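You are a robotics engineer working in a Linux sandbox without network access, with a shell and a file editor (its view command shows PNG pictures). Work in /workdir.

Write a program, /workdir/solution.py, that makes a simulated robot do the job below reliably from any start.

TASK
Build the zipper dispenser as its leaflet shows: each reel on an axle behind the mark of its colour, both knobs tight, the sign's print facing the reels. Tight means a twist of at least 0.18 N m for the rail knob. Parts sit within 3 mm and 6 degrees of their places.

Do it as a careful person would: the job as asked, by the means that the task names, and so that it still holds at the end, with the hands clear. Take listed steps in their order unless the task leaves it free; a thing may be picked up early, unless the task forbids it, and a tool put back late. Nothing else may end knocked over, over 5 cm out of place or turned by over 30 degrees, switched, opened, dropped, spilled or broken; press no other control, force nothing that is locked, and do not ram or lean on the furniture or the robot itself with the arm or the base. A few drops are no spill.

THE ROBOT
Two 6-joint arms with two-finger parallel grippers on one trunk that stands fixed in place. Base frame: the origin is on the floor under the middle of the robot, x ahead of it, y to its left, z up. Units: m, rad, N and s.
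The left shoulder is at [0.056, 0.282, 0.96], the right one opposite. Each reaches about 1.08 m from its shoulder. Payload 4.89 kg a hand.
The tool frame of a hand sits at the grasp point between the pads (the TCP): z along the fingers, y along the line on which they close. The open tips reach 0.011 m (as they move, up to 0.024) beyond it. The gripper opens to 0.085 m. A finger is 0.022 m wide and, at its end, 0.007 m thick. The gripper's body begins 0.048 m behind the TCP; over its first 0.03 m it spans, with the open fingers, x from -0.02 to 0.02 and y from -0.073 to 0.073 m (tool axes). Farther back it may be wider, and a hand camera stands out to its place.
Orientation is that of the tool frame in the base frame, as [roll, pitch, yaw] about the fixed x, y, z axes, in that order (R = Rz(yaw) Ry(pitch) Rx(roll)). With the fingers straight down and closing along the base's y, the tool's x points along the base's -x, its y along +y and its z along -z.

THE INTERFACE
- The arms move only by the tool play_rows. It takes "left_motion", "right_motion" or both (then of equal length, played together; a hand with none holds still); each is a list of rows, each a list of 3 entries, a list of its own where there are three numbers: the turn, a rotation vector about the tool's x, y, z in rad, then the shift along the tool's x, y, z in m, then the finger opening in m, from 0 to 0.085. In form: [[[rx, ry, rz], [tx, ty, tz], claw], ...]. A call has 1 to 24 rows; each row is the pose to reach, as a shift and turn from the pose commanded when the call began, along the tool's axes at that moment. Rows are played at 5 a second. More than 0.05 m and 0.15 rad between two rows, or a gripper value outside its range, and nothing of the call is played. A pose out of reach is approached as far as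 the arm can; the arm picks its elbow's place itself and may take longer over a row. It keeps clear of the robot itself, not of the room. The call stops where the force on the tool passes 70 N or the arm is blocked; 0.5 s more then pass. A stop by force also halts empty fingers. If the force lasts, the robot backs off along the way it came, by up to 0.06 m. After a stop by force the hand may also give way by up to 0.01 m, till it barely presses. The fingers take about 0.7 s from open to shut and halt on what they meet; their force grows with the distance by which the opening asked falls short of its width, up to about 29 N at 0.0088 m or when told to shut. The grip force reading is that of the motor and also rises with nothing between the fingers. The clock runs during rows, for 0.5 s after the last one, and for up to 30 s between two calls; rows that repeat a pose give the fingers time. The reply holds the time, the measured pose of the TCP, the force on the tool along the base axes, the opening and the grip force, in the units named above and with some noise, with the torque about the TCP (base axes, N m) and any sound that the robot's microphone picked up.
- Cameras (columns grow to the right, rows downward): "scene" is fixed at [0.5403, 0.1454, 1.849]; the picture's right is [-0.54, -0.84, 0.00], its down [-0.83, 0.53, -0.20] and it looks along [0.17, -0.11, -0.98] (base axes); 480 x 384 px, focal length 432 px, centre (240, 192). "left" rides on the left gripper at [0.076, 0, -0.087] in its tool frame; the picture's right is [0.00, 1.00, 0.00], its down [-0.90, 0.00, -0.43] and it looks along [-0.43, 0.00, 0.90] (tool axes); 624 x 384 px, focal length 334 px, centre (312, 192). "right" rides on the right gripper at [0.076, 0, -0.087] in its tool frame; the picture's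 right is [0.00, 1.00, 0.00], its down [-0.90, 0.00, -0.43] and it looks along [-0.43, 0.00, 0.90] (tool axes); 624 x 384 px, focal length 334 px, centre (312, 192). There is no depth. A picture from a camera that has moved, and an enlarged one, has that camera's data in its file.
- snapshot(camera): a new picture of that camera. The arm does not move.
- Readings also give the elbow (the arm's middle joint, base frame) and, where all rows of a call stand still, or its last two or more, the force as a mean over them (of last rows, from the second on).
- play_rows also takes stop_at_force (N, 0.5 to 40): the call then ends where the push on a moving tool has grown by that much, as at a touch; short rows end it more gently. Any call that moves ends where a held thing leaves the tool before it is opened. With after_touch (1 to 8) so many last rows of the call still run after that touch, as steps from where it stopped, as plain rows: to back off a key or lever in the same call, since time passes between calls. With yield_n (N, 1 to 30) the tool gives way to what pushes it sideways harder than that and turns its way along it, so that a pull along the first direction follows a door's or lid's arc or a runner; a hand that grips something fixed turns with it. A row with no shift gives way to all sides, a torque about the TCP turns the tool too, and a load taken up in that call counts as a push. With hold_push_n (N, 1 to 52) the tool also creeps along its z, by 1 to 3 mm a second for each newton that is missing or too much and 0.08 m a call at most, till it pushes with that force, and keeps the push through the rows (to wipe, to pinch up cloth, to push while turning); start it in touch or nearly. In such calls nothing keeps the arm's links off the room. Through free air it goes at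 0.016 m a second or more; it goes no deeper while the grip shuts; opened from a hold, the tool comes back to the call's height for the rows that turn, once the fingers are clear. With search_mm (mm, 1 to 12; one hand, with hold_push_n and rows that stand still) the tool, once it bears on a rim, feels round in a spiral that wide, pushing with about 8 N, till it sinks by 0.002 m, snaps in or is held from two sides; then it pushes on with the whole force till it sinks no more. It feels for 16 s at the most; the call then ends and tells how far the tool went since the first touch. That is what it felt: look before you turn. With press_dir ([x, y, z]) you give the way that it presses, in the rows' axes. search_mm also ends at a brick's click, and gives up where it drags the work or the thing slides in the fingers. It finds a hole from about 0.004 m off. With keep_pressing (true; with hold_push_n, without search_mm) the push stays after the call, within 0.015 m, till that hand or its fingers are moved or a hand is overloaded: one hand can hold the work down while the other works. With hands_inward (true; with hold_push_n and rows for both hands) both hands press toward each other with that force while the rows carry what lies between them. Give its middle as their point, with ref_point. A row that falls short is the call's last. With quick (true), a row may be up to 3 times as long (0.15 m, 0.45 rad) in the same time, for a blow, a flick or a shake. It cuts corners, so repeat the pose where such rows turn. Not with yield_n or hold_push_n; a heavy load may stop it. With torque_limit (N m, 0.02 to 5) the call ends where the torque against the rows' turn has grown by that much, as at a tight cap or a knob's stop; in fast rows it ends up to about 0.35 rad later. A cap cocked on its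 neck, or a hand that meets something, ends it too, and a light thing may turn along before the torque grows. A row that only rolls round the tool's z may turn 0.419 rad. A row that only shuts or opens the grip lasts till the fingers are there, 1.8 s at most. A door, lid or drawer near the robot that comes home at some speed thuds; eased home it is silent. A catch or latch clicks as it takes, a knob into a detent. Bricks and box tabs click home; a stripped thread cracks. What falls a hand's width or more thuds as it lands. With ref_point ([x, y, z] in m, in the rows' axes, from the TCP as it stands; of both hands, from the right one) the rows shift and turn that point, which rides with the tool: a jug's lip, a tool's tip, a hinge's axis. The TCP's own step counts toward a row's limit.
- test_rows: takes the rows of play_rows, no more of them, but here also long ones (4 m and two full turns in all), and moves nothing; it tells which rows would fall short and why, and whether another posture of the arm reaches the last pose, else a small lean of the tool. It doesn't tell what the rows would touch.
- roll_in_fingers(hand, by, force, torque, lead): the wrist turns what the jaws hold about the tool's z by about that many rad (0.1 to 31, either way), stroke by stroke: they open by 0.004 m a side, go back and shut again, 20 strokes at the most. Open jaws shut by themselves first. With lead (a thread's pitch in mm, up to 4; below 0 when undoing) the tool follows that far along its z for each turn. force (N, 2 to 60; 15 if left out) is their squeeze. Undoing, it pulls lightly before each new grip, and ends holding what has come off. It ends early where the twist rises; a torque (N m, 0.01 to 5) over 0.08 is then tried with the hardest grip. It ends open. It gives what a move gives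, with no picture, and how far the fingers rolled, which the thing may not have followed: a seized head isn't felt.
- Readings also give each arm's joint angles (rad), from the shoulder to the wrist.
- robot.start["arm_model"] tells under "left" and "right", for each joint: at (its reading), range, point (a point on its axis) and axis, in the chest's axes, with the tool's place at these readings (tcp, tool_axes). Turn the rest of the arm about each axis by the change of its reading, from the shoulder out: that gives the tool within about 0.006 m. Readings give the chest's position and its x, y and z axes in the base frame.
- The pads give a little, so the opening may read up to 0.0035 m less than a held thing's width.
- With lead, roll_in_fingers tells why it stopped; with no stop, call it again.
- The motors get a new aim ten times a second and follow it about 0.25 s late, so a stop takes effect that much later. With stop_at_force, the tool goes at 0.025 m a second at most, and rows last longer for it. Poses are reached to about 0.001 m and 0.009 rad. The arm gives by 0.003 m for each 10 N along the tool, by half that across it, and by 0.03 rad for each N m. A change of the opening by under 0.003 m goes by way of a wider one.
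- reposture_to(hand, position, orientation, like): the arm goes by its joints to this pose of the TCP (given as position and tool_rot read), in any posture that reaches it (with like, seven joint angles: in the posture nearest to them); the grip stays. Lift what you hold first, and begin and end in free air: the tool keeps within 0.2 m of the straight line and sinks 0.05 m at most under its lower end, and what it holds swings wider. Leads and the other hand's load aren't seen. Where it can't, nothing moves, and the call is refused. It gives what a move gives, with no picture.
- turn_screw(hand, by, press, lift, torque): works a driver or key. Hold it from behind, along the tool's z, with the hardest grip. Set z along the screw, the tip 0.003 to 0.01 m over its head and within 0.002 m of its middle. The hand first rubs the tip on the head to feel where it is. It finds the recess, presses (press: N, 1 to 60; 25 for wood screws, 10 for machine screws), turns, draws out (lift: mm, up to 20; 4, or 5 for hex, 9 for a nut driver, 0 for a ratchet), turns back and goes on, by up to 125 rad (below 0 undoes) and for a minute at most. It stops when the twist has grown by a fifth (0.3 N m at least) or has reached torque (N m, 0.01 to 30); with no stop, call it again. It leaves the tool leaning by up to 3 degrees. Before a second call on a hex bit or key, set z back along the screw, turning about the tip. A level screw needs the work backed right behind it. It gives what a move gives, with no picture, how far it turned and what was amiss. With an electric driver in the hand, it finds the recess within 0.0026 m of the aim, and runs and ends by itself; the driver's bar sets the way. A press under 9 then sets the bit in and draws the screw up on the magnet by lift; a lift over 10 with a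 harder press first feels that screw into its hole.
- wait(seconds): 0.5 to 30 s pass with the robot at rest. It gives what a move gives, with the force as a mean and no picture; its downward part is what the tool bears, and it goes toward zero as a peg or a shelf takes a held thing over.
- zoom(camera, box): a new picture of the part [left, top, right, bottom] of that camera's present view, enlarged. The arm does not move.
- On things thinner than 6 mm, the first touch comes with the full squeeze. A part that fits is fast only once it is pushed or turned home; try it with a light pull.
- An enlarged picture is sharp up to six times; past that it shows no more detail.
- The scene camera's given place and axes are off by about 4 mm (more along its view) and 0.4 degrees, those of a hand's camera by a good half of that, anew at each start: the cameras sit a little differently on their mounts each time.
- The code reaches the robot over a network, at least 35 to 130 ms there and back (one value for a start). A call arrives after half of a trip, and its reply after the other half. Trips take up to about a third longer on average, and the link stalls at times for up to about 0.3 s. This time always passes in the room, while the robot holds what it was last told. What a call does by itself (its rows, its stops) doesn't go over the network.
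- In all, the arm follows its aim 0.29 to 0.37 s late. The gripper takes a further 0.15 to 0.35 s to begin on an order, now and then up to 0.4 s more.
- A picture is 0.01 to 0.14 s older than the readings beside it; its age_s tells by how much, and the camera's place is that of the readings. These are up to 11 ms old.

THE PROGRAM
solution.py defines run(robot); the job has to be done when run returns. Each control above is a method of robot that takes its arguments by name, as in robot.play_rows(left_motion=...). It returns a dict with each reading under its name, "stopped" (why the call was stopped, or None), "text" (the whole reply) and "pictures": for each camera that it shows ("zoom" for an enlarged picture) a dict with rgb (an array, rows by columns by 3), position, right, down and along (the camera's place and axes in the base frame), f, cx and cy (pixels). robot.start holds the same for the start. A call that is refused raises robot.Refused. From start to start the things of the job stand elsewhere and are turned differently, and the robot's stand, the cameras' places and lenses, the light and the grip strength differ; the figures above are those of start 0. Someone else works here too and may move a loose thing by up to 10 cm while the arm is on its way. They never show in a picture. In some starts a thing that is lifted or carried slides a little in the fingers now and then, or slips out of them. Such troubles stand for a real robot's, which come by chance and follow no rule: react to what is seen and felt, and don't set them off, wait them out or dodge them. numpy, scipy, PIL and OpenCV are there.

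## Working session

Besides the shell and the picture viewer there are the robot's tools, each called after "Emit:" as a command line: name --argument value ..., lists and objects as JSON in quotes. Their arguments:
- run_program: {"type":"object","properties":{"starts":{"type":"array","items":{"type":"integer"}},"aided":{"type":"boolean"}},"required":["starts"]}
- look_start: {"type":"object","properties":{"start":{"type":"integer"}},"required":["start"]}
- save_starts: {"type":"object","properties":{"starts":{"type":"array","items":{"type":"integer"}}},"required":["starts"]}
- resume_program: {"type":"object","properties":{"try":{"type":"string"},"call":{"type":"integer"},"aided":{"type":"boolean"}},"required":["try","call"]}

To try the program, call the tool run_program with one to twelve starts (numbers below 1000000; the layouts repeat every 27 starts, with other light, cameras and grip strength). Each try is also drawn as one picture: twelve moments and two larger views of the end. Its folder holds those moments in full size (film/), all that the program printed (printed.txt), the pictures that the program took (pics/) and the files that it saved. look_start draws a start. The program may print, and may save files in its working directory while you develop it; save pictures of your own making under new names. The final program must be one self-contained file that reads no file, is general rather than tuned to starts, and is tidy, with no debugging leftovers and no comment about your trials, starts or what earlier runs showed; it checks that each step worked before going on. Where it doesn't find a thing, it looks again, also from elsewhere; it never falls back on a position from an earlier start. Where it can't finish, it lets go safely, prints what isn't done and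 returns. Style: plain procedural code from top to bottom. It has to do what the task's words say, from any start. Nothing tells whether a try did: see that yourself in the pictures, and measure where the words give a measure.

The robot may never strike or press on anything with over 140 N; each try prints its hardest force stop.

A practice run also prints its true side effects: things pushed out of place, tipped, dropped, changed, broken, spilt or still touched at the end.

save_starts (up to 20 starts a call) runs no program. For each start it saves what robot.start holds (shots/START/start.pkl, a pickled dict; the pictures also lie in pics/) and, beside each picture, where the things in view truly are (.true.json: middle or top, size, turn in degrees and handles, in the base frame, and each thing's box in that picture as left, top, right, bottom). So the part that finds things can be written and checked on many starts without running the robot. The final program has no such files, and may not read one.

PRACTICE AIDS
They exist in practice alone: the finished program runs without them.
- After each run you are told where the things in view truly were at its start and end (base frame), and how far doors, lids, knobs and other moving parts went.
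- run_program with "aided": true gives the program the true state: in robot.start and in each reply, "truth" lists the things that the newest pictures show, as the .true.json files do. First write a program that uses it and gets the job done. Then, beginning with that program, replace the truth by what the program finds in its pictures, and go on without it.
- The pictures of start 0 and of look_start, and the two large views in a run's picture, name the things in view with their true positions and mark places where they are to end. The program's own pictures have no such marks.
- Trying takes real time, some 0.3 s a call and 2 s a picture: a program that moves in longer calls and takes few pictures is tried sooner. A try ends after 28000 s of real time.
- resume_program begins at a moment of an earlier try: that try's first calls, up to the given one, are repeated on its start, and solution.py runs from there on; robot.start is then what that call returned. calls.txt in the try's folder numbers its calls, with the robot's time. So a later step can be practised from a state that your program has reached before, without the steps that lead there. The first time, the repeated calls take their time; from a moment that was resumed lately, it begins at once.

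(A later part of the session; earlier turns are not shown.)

```bash
cd /workdir; cat src/p4_survey.py
```

```text
# --------------------------------------------------------------- surveying

COUNTS = {"sign": 1, "reel": 4, "rail": 1, "upright": 5, "axle": 4, "knob": 2}
# How far from its seat a part may seem (mm); the height of a black knob shows poorly.
SEATED = {"upright": 2.8, "rail": 2.8, "knob": 4.5, "reel": 2.8, "sign": 2.2}


def blank_map(base):
    """Until the bench is mapped, the arms keep high above it and the left one keeps in."""
    STATE["corner"] = base + MAP_CORNER
    heights = np.full(MAP_CELLS[:2], base[2] + 0.145, np.float32)
    x, y, _ = np.moveaxis(cell_points(heights), -1, 0)
    unseen = np.clip(2 * (x - base[0] - 0.2), 0, 0.11) + 2.0 * (y > 0.14 - SHOULDER[1])
    STATE["map"], STATE["parts"] = {"clutter": heights, "unseen": unseen, "fringe": False}, []


def views_from_above():
    """Wide views of the bench from high up, for when the base hasn't been seen."""
    views = [make_view(call("snapshot", camera="scene")["pictures"]["scene"], "scene")]
    for hand in HANDS:
        for y in STATE["chance"].uniform(-0.1, 0.1) + np.array([-0.3, -0.05]):
            eye, middle = spot(MIRROR[hand], (0.55, y, 1.25)), spot(MIRROR[hand], (0.8, y, 0.75))
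            if go_to_best(hand, poses_that_show([eye], middle), 0):
                views.append(picture(hand))
        park(hand)
    return views


def find_base():
    """Locates the base, calibrates the cameras on it from close by, and reads its colour marks."""
    score, T = search_base(views_from_above() if "map" in STATE else list(STATE["lens"].values()))
    middle = T[:3, 3] if score > 0.3 else np.array([0.8, 0, 0.86])
    blank_map(middle)
    if score <= 0.3:
        raise Trouble("the base is not to be seen")
    STATE["base"], views = {"kind": "base", "pose": T, "model": dict(MODELS["base"])}, []
    for hand in HANDS:
        STATE["mount"][hand] = np.eye(4)
        for eye, roll in (((-0.2, -0.05, 0.28), 0), ((-0.05, -0.2, 0.28), -1.5), ((-0.02, -0.05, 0.33), -2.8),
                          ((-0.12, -0.12, 0.3), 1.5), ((0, -0.1, 0.32), 2.8), ((-0.2, 0.08, 0.28), 0.5)):
            eyes = middle + np.outer((1, 1.15), spot(MIRROR[hand], eye))
            if go_to_best(hand, poses_that_show(eyes, middle), np.array([[0], [0.2]]), roll=roll):
                views.append(picture(hand, middle, 0.42))
        park(hand)
    if len(views) < 6 or calibrate(views, np.array([8, 8, 6, 5, 4, 3, 2, 1.5, 1, 1]) * MM) < 0.5:
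        raise Trouble("the base doesn't show clearly")
    field = np.array([(x, y, 0) for x in (-2, 0, 2) for y in (-8, -4, 0, 4, 8)]) * MM
    STATE["hues"] = {mark: hue(colour_at(views, place(on_base(mark), field))) for mark in MARKS}
    STATE["base views"] = views


def sweep(hand, rows):
    """Pictures from a grid over the bench, its rows running out as far as the arm reaches."""
    base, field, views = STATE["base"]["pose"][:3, 3], obstacles(), []
    for n, y in enumerate(rows):
        def poses_at(x):
            return poses_that_show([base + (x, y, 0.35)], base + (0.85 * x, y, 0))

        reached = [x for x in np.arange(-0.225, 0.251, 0.025) if np.any(
            clearance(hand, poses_at(x), 0, field, [PARKED[other(hand)]]) >= GAPS[-1])]
        if reached:
            count = int(np.ceil((reached[-1] - reached[0]) / 0.101)) + 1
            for x in np.linspace(reached[0], reached[-1], count)[::(-1) ** n]:
                # Neighbouring pictures overlap best where the camera keeps one heading.
                if go_to_best(hand, poses_at(x), -4 * poses_at(x)[..., :3, 0] @ (EX + EY)):
                    views.append(picture(hand))
    park(hand)
    return views


def riders():
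    """The placed parts that aren't fast on the base."""
    return {step: part for step, part in STATE["placed"].items() if part["kind"] in ("reel", "sign")}


def follow(anchor, views, others, guess, least=0):
    """Moves a part that was pushed along the bench by least or more to where the views show it; False if they don't."""
    seen = refit(dict(anchor, pose=guess), views, others, (0.003, 0.003, 1e-4, 1e-4, 1e-4, 0.015))
    away, turned = offness(seen, anchor["pose"])
    if seen["support"] > 0.45 and away + 0.1 * turned >= least:
        anchor["pose"] = seen["pose"]
        for part in riders().values():
            part["pose"] = STATE["base"]["pose"] @ part["seat"]
    return seen["support"] > 0.45


def against(anchor, views, others):
    """Views with their cameras' poses set by a part, once that has been followed."""
    follow(anchor, views, others, anchor["pose"], 2.5 * MM)
    return [on_anchor(view, anchor, others) for view in views]


def follow_base(views):
    """Finds the base again in views from above."""
    base = STATE["base"]
    for moved_far in (False, True):
        guess = search_base(views)[1] if moved_far else base["pose"]
        guess = shift((base["pose"] - guess)[2, 3] * EZ) @ guess
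        on_top = [solid for part in riders().values() for solid in solids_of(dict(part, pose=guess @ part["seat"]))]
        near = nearest_views(views, guess[:3, 3], 8)
        if near and follow(base, near, on_top, guess):
            return
    raise Trouble("the base is not to be seen")


def close_views(part, count, earlier=()):
    """Views of a part from several sides."""
    hand, points = nearer_hand(middle_of(part)), skin(solids_of(part), 0.012)
    points = points[points[:, 2] >= middle_of(part)[2]]
    points = points[::len(points) // 60 + 1]
    width, views = 0.05 + 1.7 * np.ptp(points, axis=0).max(), list(earlier)
    for _ in range(count):
        view = look(hand, points, width, [part], views) or look(other(hand), points, width, [part], views)
        views += [view] if view else []
    return views


def levelled(part, views, others):
    """The best fit of a knob or rail that rests on a face, since their lean and roll show poorly."""
    along = part["pose"][:3, 1] if part["kind"] == "rail" else EY
    level = frame(np.cross(np.cross(along, EZ), along), np.cross(along, EZ), middle_of(part))
    slack = (0.003,) * 3 + ((0.02, 0.005, 0.02) if part["kind"] == "rail" else (1e-4,) * 3)
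    rests = [level @ turn(np.radians(roll) * EY) @ shift(-0.01 * EZ)
             for roll in range(0, 360, 90 if part["kind"] == "rail" else 180)]
    fits = [refit(dict(part, pose=T), views, others, slack, level) for T in rests]
    return max(fits, key=lambda p: p["support"] + 0.03 * p["pose"][2, 2])


def end_for_end(knob):
    return dict(knob, pose=knob["pose"] @ shift(0.02 * EZ) @ turn(np.pi * EX))


def leaning_fits(part, views, others, slack):
    """Fits of a sign that begin at several leans about its foot."""
    leans = np.linspace(-0.12, 0.12, 13) if part["kind"] == "sign" else ()
    return [fit(dict(part, pose=part["pose"] @ turn(lean * EY)), views, 2.5 * MM, others, slack, part["pose"])
            for lean in leans]


def best_fit(part, views, others):
    """A loose part's pose in close views."""
    starts = [part, end_for_end(part)] if part["kind"] == "knob" else [part]
    fits = [refit(start, views, others, (0.004,) * 3 + (0.1,) * 3, good=0.7) for start in starts]
    best = max(fits + leaning_fits(part, views, others, (0.002,) * 3 + (0.02,) * 3), key=lambda p: p["support"])
    best = improve(best, views, others, 0.7, 40)
    if part["kind"] in ("knob", "rail"):
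        level = max((levelled(start, views, others) for start in (part, best)), key=lambda p: p["support"])
        return level if level["support"] > best["support"] - 0.1 else best
    return best


def inspect(part):
    """Fits a part to close views; False if it isn't there."""
    views = []
    for count, enough in ((2, 0.64), (1, 0.48)):
        views = close_views(part, count, views)
        best = best_fit(part, views, all_solids([part])) if views else {"support": 0}
        if best["support"] >= enough:
            part.update(best, views=views)
            return True
    STATE["refuted"].append((part["kind"], middle_of(part)))
    return False


def against_base(views):
    return against(STATE["base"], views, all_solids([STATE["base"]]))


def is_seated(part, views):
    """Whether a part sits at its seat on the base, as these views show or else closer ones."""
    for closer in (False, True):
        views = against_base(close_views(part, 3)) if closer else views
        part["pose"], others = STATE["base"]["pose"] @ part["seat"], all_solids([part])
        if views:
            fits = [refit(part, views, others, (0.003,) * 3 + (0.02,) * 3, part["pose"])]
            seen = max(fits + leaning_fits(part, views, others, (0.001,) * 3 + (0.01,) * 3), key=lambda p: p["support"])
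            away = np.linalg.norm(middle_of(seen) - middle_of(part))
            if seen["support"] > 0.42 and away < SEATED[part["kind"]] * MM and offness(seen, part["pose"])[1] < 0.08:
                return True
    return False


def check_placed(views):
    """Strikes off the parts that no longer sit in their places."""
    for step, part in riders().items():
        if not is_seated(part, nearest_views(views, middle_of(part), 8)):
            del STATE["placed"][step]
            forget(part)


def find_loose_parts():
    """Looks in the map for the parts that aren't placed, lying in the usual ways or else oddly."""
    STATE["doubtful"] = []
    for odd, (kind, count) in itertools.product((False, True), COUNTS.items()):
        used = [part["kind"] for part in STATE["placed"].values()]
        count -= len(loose_parts(kind)) + used.count("reel" if kind == "axle" else kind)
        found = search_parts(kind, count + 2, STATE["parts"], odd) if count > 0 else []
        for rank, part in enumerate(found):
            refuted = any(k == kind and np.linalg.norm(at - middle_of(part)) < 0.01 for k, at in STATE["refuted"])
            if rank < count and part["support"] > 0.5 and not refuted:
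                adopt(part)
            else:
                STATE["doubtful"].append(part)
    STATE["doubtful"].sort(key=lambda part: -part["support"] - 0.3 * part["likeness"])


def survey():
    """Maps the bench and finds the parts."""
    first = "doubtful" not in STATE
    blank_map(STATE["base"]["pose"][:3, 3])
    for hand in HANDS:
        set_claw(hand, 0)
    rows = np.arange(-0.54, 0.46, 0.09) + STATE["chance"].uniform(-0.02, 0.02)
    views = sweep("right", rows[:7]) + sweep("left", rows[6:])
    if first:
        calibrate(views + STATE["base views"], np.array([1.5, 1, 1, 1]) * MM)
    else:
        follow_base(views)
    STATE["map"] = make_map(views)
    for part in [STATE["base"], *riders().values()]:
        adopt(part)
    check_placed(views)
    find_loose_parts()


def loose_parts(kind):
    placed = STATE["placed"].values()
    return [part for part in STATE["parts"] if part["kind"] == kind and not any(part is p for p in placed)]


def lies_on_base(part):
    return np.all(np.abs(spot(inv(STATE["base"]["pose"]), middle_of(part))[:2]) < (0.09, 0.155))


def confirmed_doubts(kind, wanted=bool):
    """Looks closely at the likeliest doubtful finds of a kind, and gives those that are real."""
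    for part in [part for part in STATE["doubtful"] if part["kind"] == kind and wanted(part)][:3]:
        STATE["doubtful"] = [rest for rest in STATE["doubtful"] if rest is not part]
        if gap_to(all_solids(), middle_of(part)) > 0 and inspect(part):
            adopt(part)
            yield part
```

```bash
cd /workdir; cat src/p5_grasp.py
```

```text
# ---------------------------------------------------------- planning grasps

APPROACH = 0.06
ROOM = 0.013
ALL_ROUND = range(0, 360, 15)
# Ways to grip: closing axis, width, points between the pads, how far the tips
# pass these (all in mm), and the turns of the fingers about the closing axis.
GRIPS = {
    "upright": [(EY, 24, [(0, 0, z) for z in (56, 46, 34, 16)], (3, 8, 14), ALL_ROUND),
                (EX, 50, [(0, 0, z) for z in (56, 46, 34, 16)], (0, 4, 8, 14), ALL_ROUND)],
    "rail": [(EX, 16, [(0, y, 10) for y in (0, 8, -8, 16, -16, 28, -28)], (0, 3, 6), range(-40, 41, 10))],
    "knob": [(EX, 25, [(0, 0, 10)], (0, 3, 6), ALL_ROUND)],
    "axle": [(EX, 12, [(0, 0, 29)], (6,), (90, 80, 70, 60)), (EX, 12, [(0, 0, 29)], (3,), (90,))],
    "reel": [(EZ, 26, [(0, 0, 0)], (-23, -27), (0,))],
    "sign": [(EX, 5, [(0, y, 135) for y in range(-60, 61, 20)], (10, 18), range(-90, 91, 10))],
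}
CROWDING = [np.inf, 1.5, 0.7, 0.3, 0.1, 0.03, 0]


@functools.lru_cache(None)
def grasps_for(kind):
    """Tool poses in a part's frame, the widths they grip, and how poor their hold is."""
    solids, middle, found = MODELS[kind]["solids"], middle_of({"kind": kind, "pose": np.eye(4)}), []
    for closing, width, points, depths, turns in GRIPS[kind]:
        reach = tip_reach(width * MM)
        pads = np.array([[(x, s * (width / 2 - 2), z) for x in np.linspace(-10, 10, 9) for z in np.arange(-37, 0, 2)]
                         for s in (1, -1)]) * MM + reach * EZ
        palm = skin(hand_solids(width * MM), 0.007)
        palm = palm[(palm[:, 2] < reach - 0.04) & (palm[:, 2] > -0.13)]
        for point, depth, degrees, side in itertools.product(points, depths, turns, (1, -1)):
            z = spot(turn(np.radians(degrees) * closing), -EX if closing[2] else -EZ)
            G = frame(z, np.cross(side * closing, z), np.array(point) * MM + (depth * MM - reach) * z)
            touching = place(G, pads)[gap_to(solids, place(G, pads)) < 0]
            if len(touching) > 3 and gap_to(solids, place(G, palm)).min() > 4 * MM:
                lever = np.linalg.norm((touching.mean(0) - middle) * (10, 30 if kind == "rail" else 10, 2))
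                behind_fingers = max(-spot(inv(G), middle)[0], 0)
                found.append((G, width * MM, len(touching), lever + 10 * behind_fingers))
    poses, widths, touch, costs = map(np.array, zip(*found))
    return poses, widths, 0.4 * np.log(touch.max() / touch) + costs


def same_poses(kind, T):
    spins = [turn(a * EZ) for a in np.radians(ALL_ROUND)] if MODELS[kind]["round"] else [np.eye(4)]
    return np.array([T @ same @ spin for same in MODELS[kind]["same"] for spin in spins])


@functools.lru_cache(None)
def skews_for(kind):
    """Small turns of the hand off square, for tight spots, and their costs for each grasp."""
    angles = np.radians(list(itertools.product((0, 7, -7, 14, -14), (0, 5, -5), (0, 8, -8, 16, -16))))
    skews = np.array([nudged(np.eye(4), np.r_[0, 0, 0, a], 0.015 * EZ) for a in angles])
    costs = []
    for G, width, _ in zip(*grasps_for(kind)):
        fingers = hand_points(round((width + ROOM) / MM))
        gaps = gap_to(MODELS[kind]["solids"], place(G @ skews, fingers[fingers[:, 2] > -0.05]))
        costs.append(np.where(gaps.min(1) > 2.5 * MM, np.linalg.norm(angles * (7, 0, 5), axis=1), np.inf))
    return skews, np.transpose(costs)


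def tool_costs(hand, tools, widths, ways, field, wanted=True, most_lean=1.15):
    """The cost of gripping or letting go at tool poses; infinite where there is no room.

    ways holds the straight ways by which the part comes or goes.
    """
    q, reached = arm_joints(hand, tools)
    lean = np.arccos(np.clip(-tools[..., 2, 2], -1, 1))
    reached &= (lean < most_lean) & wanted & (q[..., 2] > 0.33) & (np.abs(q[..., 5]) < JOINT_RANGE[5, 1] - 0.15)
    gaps, back = np.where(reached, GAPS[-1], -1.0), -APPROACH * tools[..., :3, 2]
    for by, extra in ((0 * back, ROOM), (0 * back, 0), (ways, 0), (back, ROOM), (back / 2, ROOM), (ways / 2, 0)):
        for width in np.unique(widths):
            live = (gaps >= 0) & (widths == width)
            poses = tools[live]
            poses[:, :3, 3] += np.broadcast_to(by, back.shape)[live]
            gaps[live] = np.minimum(gaps[live], clearance(
                hand, poses, min(width + extra, WIDEST), field, [PARKED[other(hand)]]))
    crowding = np.take(CROWDING, np.searchsorted(GAPS, gaps, "right"))
    tried = sum((distance(tools, T) < 0.02) & (angle(tools, T) < 0.35) for T in STATE["tried grasps"])
    return 0.7 * lean ** 2 + 0.03 * np.abs(q[..., 5]) + strain(q) + crowding + tried


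def end_costs(kind, poses, ways, field, wanted=True, most_lean=1.15, askew=False):
    """For each hand and grasp: the least cost over these poses of a part, and the pose that has it."""
    grasps, widths, _ = grasps_for(kind)
    skews, extra = skews_for(kind) if askew else (np.eye(4)[None], 0.0)
    tools = poses[:, None, None] @ grasps @ skews[:, None]
    results = []
    for hand in HANDS:
        costs = extra + tool_costs(hand, tools, widths, np.reshape(ways, (-1, 1, 1, 3)), field,
                                   wanted & np.isfinite(extra), most_lean)
        costs, each = costs.reshape(-1, len(grasps)), np.arange(len(grasps))
        results.append((costs.min(0), tools.reshape(-1, len(grasps), 4, 4)[costs.argmin(0), each] @ inv(grasps)))
    return tuple(map(np.array, zip(*results)))


def way_out(part):
    """The straight way by which a part is lifted from where it lies."""
    up = part["pose"][:3, 2] if part["kind"] == "sign" and part["pose"][2, 2] > 0.95 else EZ
    return up * {"reel": 0.035, "sign": 0.03}.get(part["kind"], 0.025)


def pick_costs(part, field, **options):
    return end_costs(part["kind"], same_poses(part["kind"], part["pose"]), way_out(part), field, **options)


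def best_plan(kind, picking, placing):
    """The hand and grasp that serve best at both ends of a move."""
    grasps, widths, own = grasps_for(kind)
    costs = picking[0] + placing[0] + own
    at = np.unravel_index(costs.argmin(), costs.shape)
    return {"cost": costs[at], "hand": HANDS[at[0]], "grip": inv(grasps[at[1]]), "width": widths[at[1]],
            "from": picking[1][at], "to": placing[1][at]}


def free_spots(field, least_room):
    """Level places on the bench with room round them."""
    chart = STATE["map"]
    ground = np.maximum(chart["heights"], field[0])
    rough = (cv2.dilate(ground, disc(0.006)) - cv2.erode(ground, disc(0.006)) > 4 * MM)
    rough |= (ground > chart["tray"] + 3 * MM) | ~ndimage.binary_closing(chart["known"], disc(0.006))
    room = ndimage.distance_transform_edt(~rough) * CELL
    points = cell_points(cv2.blur(chart["heights"], (9, 9)))
    worth = np.minimum(room, 0.07) - 0.1 * np.linalg.norm(points - STATE["base"]["pose"][:3, 3] + 0.08 * EX, axis=-1)
    worth[room < least_room] = -np.inf
    spots = []
    while len(spots) < 4 and np.isfinite(worth.max()):
        spots.append(points[np.unravel_index(worth.argmax(), worth.shape)])
        worth[np.linalg.norm(points - spots[-1], axis=-1) < 0.1] = -np.inf
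    return spots


def resting_poses(kind, field):
    """Poses in which a part can be left on the bench, each with a cost."""
    standing, flat, on_side = np.eye(4), turn(np.pi / 2 * EX), turn(np.pi / 2 * EY)
    rests = {"upright": (standing, flat, on_side), "axle": (flat,), "knob": (standing, flat)}.get(kind, ())
    found = []
    for cost, rest in enumerate(rests):
        corners = skin(moved(rest, MODELS[kind]["solids"]), 0.004)
        rest = shift(-np.r_[corners[:, :2].mean(0), corners[:, 2].min()]) @ rest
        for at in free_spots(field, np.ptp(corners[:, :2], axis=0).max() / 2 + 4 * MM):
            found += [(shift(at) @ turn(np.radians(yaw) * EZ) @ rest, 0.3 * cost) for yaw in range(0, 360, 30)]
    return found


def plan_by_way_of_rest(kind, picking, placing, field):
    """A move to a free spot from which the part can be gripped better."""
    own, wanted = grasps_for(kind)[2], False
    for costs in (picking[0].min(0) + own, placing[0].min(0) + own):
        wanted |= np.isfinite(costs) & (costs <= np.sort(costs)[:50][-1])
    best = {"cost": np.inf}
    for T, cost in resting_poses(kind, field):
        resting = pick_costs({"kind": kind, "pose": T}, field, wanted=wanted)
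        plan = best_plan(kind, picking, resting)
        plan["cost"] += min(best_plan(kind, resting, placing)["cost"], 6 + 5 * cost) + cost + 1.5
        best = min(best, plan, key=lambda p: p["cost"])
    return dict(best, rest=True)


def plan_move(part, goals, ways, most_lean):
    """How a part is best gripped, and whether it goes to a goal at once or is first set down."""
    kind, field, plans = part["kind"], obstacles([part]), []
    placing = end_costs(kind, goals, ways, field, most_lean=most_lean)
    for askew in (False,) if MODELS[kind]["round"] else (False, True):
        if all(plan["cost"] > 4.5 for plan in plans):
            picking = pick_costs(part, field, most_lean=max(most_lean, 1.15), askew=askew)
            plans.append(best_plan(kind, picking, placing))
            if plans[-1]["cost"] > 3.5 and np.isfinite(picking[0]).any():
                plans.append(plan_by_way_of_rest(kind, picking, placing, field))
    return min(plans, key=lambda plan: plan["cost"])


# ---------------------------------------------------------- handling parts

def let_go(hand):
    """Opens the fingers and backs the hand off along them."""
    part = STATE["held"].pop(hand, None)
    set_claw(hand, (part["width"] if part else float(reading(hand, "grip_width"))) + ROOM)
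    backs = [tool(hand) @ shift(-back * APPROACH * EZ) for back in (1, 0.7, 0.4, 0.1)]
    go_straight(hand, next((T for T in backs if arm_joints(hand, T)[1]), backs[-1]), 0.012)


def excess_width(hand):
    return float(reading(hand, "grip_width")) - STATE["held"][hand]["width"]


def play_in_fingers(hand):
    """How far a held part may have shifted and turned; more where it sits askew between the pads."""
    askew = np.clip(excess_width(hand) / 0.004 - 0.25, 0, 1)
    return np.array([0.004, 0.0005, 0.004, 0.01, 0.1, 0.01]) + askew * np.array([0, 0.002, 0, 0.08, 0, 0.08])


def check_hold(hand):
    if not -4.2 * MM < excess_width(hand) < 9 * MM:
        raise Trouble(f"the {STATE['held'][hand]['kind']} isn't in the fingers")


def own_view(hand):
    """A view of the held part by the hand that holds it."""
    part = STATE["held"][hand]
    point = spot(tool(hand), 0.035 * EZ) if part["kind"] in ("rail", "sign") else middle_of(part)
    return picture(hand, point, {"knob": 0.14, "axle": 0.14, "rail": 0.3, "sign": 0.3}.get(part["kind"], 0.2))


def find_in_fingers(hand, views, others, at, good):
    """The held part as these views show it, its hand being at that pose, and whether it has slipped.

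    A slip has to explain the views clearly better than the grip as it was.
    """
    part, slack = STATE["held"][hand], play_in_fingers(hand)
    part = dict(part, pose=at @ part["grip"])
    still = fit(part, views, 2.5 * MM, others, slack * (0.25, 0.8, 0.25, 0.5, 0.15, 0.5), at)
    best = still if still["support"] >= good else refit(part, views, others, slack, at, good)
    if best["support"] < min(good, 0.7):
        grip = part["grip"] if excess_width(hand) > 2 * MM else part["square grip"]
        poses = [at @ nudged(grip, np.r_[0, 0, 0, a * EY], 0.01 * EZ) for a in np.radians(np.arange(-96, 97, 4))]
        shifts = np.array([(x, 0, z) for x in range(-26, 27, 2) for z in range(-26, 31, 2)]) * MM @ at[:3, :3].T
        pads = place(at, np.array([(x, 0, z) for x in (-10, 0, 10) for z in range(-12, 25, 4)]) * MM)
        for T in scan(best, views, others, poses, shifts)[:12]:
            tried = fit(dict(part, pose=T), views, 3 * MM, others, slack, at)
            if tried["support"] > best["support"] + 0.08 and gap_to(solids_of(tried), pads).min() < 5 * MM:
                best = tried
    slipped = best["support"] > max(still["support"] + 0.08, 0.42)
    return best if slipped else still, slipped


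def check_grip(hand):
    """Makes sure that the part is still held; where it may have slipped, the other camera looks too."""
    check_hold(hand)
    part, views = STATE["held"][hand], [dict(own_view(hand), slack=0.2 * MM)]
    seen, slipped = find_in_fingers(hand, views, all_solids([part]), tool(hand), 0.6)
    if slipped or (seen["shown"] > 30 and seen["support"] < 0.42):
        points = skin(solids_of(part), 0.02)
        for _ in range(2):
            view = look(other(hand), points, 0.1 + 1.5 * np.ptp(points, axis=0).max(), (), views, 0.9, [tool(hand)])
            views += [dict(view, slack=1.2 * MM)] if view else []
        seen, slipped = find_in_fingers(hand, views, all_solids([part]), tool(hand), 0.7)
        park(other(hand))
    if seen["shown"] > 30 and seen["support"] < 0.38:
        raise Trouble(f"it doesn't show how the {part['kind']} sits in the fingers", part)
    if slipped:
        part["pose"], part["grip"] = seen["pose"], inv(tool(hand)) @ seen["pose"]


def take_hold(part, plan):
    """Closes a hand on a part, after a last look at where that lies."""
    hand, grasp = plan["hand"], plan["from"] @ inv(plan["grip"])
    STATE["tried grasps"].append(grasp)
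    park(other(hand))
    set_claw(hand, plan["width"] + ROOM)
    if not travel(hand, grasp @ shift(-APPROACH * EZ)):
        raise Trouble(f"there is no way to the {part['kind']}", part)
    view = picture(hand, spot(grasp, 0.015 * EZ), 0.4 if part["kind"] in ("rail", "sign") else 0.16)
    seen = refit(part, [dict(view, slack=0.1 * MM)], all_solids([part]), (0.001,) * 3 + (0.01,) * 3)
    if seen["shown"] > 30 and seen["support"] < 0.35:
        raise Trouble(f"the {part['kind']} has been moved")
    change = seen["pose"] @ inv(part["pose"]) if seen["shown"] > 30 else np.eye(4)
    grasp, lying = change @ grasp, change @ part["pose"]
    settle(hand, grasp @ shift(-APPROACH * EZ))
    go_straight(hand, grasp, 0.005, stop_at_force=5)
    if distance(tool(hand), grasp) > 4 * MM:
        go_straight(hand, grasp @ shift(-APPROACH * EZ))
        raise Trouble(f"the fingers met something at the {part['kind']}", part)
    excess = set_claw(hand, 0) - plan["width"]
    # Fingers that come askew either turn the part square or hold it as it lies.
    part.update(pose=lying if excess > 2 * MM else change @ plan["from"], home=lying, width=plan["width"])
    part["grip"], part["square grip"] = inv(tool(hand)) @ part["pose"], plan["grip"]
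    STATE["held"][hand] = part
    if not -4.2 * MM < excess < 9 * MM:
        let_go(hand)
        raise Trouble(f"the fingers missed the {part['kind']}", part)


def pick_up(part, plan):
    hand, way = plan["hand"], way_out(part)
    take_hold(part, plan)
    if go_straight(hand, shift(way) @ STATE["aim"][hand], 0.005, stop_at_force=20):
        slide(hand, part["home"], 0.004, stop_at_force=4)
        let_go(hand)
        raise Trouble(f"the {part['kind']} didn't come up", part)
    check_grip(hand)


def tool_for(hand, T):
    """The pose of the hand that puts its part at T."""
    return T @ inv(STATE["held"][hand]["grip"])


def slide(hand, T, stride, **options):
    """Shifts the held part to the place of T without turning the hand."""
    lever = (STATE["held"][hand]["pose"] - tool(hand))[:3, 3]
    return go_straight(hand, pose(STATE["aim"][hand][:3, :3], T[:3, 3] - lever), stride, **options)


def is_near(hand, T):
    """Whether a small move of the hand puts its part at T."""
    return distance(tool(hand), tool_for(hand, T)) < 8 * MM and angle(tool(hand), tool_for(hand, T)) < 0.11


def carry(hand, goal, way):
    """Brings the held part to where its straight way to the goal begins; tells what stopped it there, if anything."""
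    part = STATE["held"][hand]
    for _ in range(4):
        halts = (shift(way + more * unit(way)) @ goal for more in (0.015, 0.005))
        halt = next((T for T in halts if travel(hand, tool_for(hand, T))), None)
        if halt is None:
            raise Trouble(f"there is no way for the {part['kind']}", part)
        check_grip(hand)
        if is_near(hand, halt):
            settle(hand, tool_for(hand, halt))
            return slide(hand, shift(way) @ goal, 0.004, stop_at_force=4)
    raise Trouble(f"the {part['kind']} keeps slipping in the fingers", part)


def take_aim(hand, anchor, seat, sights):
    """Where the hand's own readings have the held part's seat on an anchor, as both cameras see these two.

    sights are sets of points that the other hand is to look at.
    """
    part = STATE["held"][hand]
    others, views = all_solids([part, anchor]), [own_view(hand)]
    for points in sights:
        view = look(other(hand), points, 0.17, (), views, 0.9, [tool(hand), tool_for(hand, anchor["pose"] @ seat)])
        views += [view] if view else []
    views = against(anchor, views, others + solids_of(part))
    if max(view["support"] for view in views) < 0.45:
        raise Trouble(f"the {anchor['kind']} isn't where it was")
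    at = views[0]["correction"] @ tool(hand)
    seen, slipped = find_in_fingers(hand, views, others + solids_of(anchor), at, 0.8)
    if seen["support"] > 0.42 and (slipped or len(views) > 1):
        part["grip"] = inv(at) @ seen["pose"]
    return inv(views[0]["correction"]) @ anchor["pose"] @ seat


def push(hand, goal, way, force, stride=1.5 * MM, beyond=3 * MM):
    """Moves the held part toward its goal till it meets a force; gives the distance left."""
    slide(hand, shift(-beyond * unit(way)) @ goal, stride, stop_at_force=force)
    check_hold(hand)
    return (STATE["held"][hand]["pose"] - goal)[:3, 3] @ unit(way)


def wiggle(hand, way):
    """Rubs the held part round under a light push, so that it drops into the hole on whose rim it stands."""
    t = np.linspace(0, 1, 22)
    radius = np.interp(t, (0, 0.3, 0.85, 1), (0, 2, 3.5, 0))
    steps = np.c_[radius * np.cos(16 * t), radius * np.sin(16 * t), np.full(len(t), -2.5)] * MM
    play(hand, [shift(step) @ STATE["aim"][hand] for step in place(frame(way, EX), steps)], stop_at_force=12)


def set_down(hand, goal, way=0.008 * EZ):
    """Lowers the held part till it rests, and lets go."""
    if not carry(hand, goal, way) and push(hand, goal, way, 2.5, 1 * MM, 0.02) > 0.012:
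        wiggle(hand, way)
        push(hand, goal, way, 2.5, 1 * MM, 0.02)
    let_go(hand)


def put_aside(hand):
    """Leaves the held part on a free spot or where it came from."""
    part = STATE["held"][hand]
    field, way = obstacles([part]), way_out(dict(part, pose=part["home"]))
    choices = resting_poses(part["kind"], field)
    choices += [(T, 2 * (part["kind"] == "upright") - 1) for T in same_poses(part["kind"], part["home"])]
    goals, costs = map(np.array, zip(*choices))
    costs = costs + tool_costs(hand, tool_for(hand, goals), part["width"], way, field, most_lean=1.6)
    if np.isinf(costs.min()):
        raise Trouble(f"there is no place for the {part['kind']}")
    set_down(hand, goals[costs.argmin()], way)


def clear_hands():
    """Sets down what a hand still holds, and parks both arms."""
    for hand in list(STATE["held"]):
        try:
            check_hold(hand)
            put_aside(hand)
        except Trouble:
            if reading(hand, "grip_width") > 1.5 * MM:
                drop = spot(tool(hand), 0.025 * EZ)[2] - STATE["map"]["bench"]
                go_straight(hand, shift(-drop * EZ) @ STATE["aim"][hand], 0.004, stop_at_force=3)
            let_go(hand)
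    for hand in sorted(HANDS, key=lambda hand: -tool(hand)[2, 3]):
        park(hand)


def candidates(kind, goals, ways):
    """The loose parts of a kind, each seen from close by: any on the base, then the easiest, then the doubtful."""
    def effort(part):
        field = obstacles([part])
        plan = best_plan(kind, pick_costs(part, field), end_costs(kind, goals, ways, field))
        return not lies_on_base(part), plan["cost"]

    loose = loose_parts(kind)
    loose += confirmed_doubts(kind, lambda part: lies_on_base(part) and part["support"] > 0.35)
    for part in sorted(loose, key=effort) if len(loose) > 1 else loose:
        if not inspect(part):
            raise Trouble(f"the {kind} isn't where it was")
        yield part
    yield from confirmed_doubts(kind)


def fetch(parts, anchor, goals, ways, most_lean=1.15):
    """Picks up one of these parts so that it can go to one of the goals; gives the hand and its seat on the anchor."""
    for part in parts:
        for _ in range(4):
            plan = plan_move(part, goals, ways, most_lean)
            if np.isinf(plan["cost"]):
                break
            pick_up(part, plan)
            if not plan.get("rest"):
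                return plan["hand"], inv(anchor["pose"]) @ plan["to"]
            set_down(plan["hand"], plan["to"])
            if not inspect(part):
                raise Trouble(f"the {part['kind']} didn't stay where it was laid")
    raise Trouble("no such part is to be seen where it can be gripped")
```

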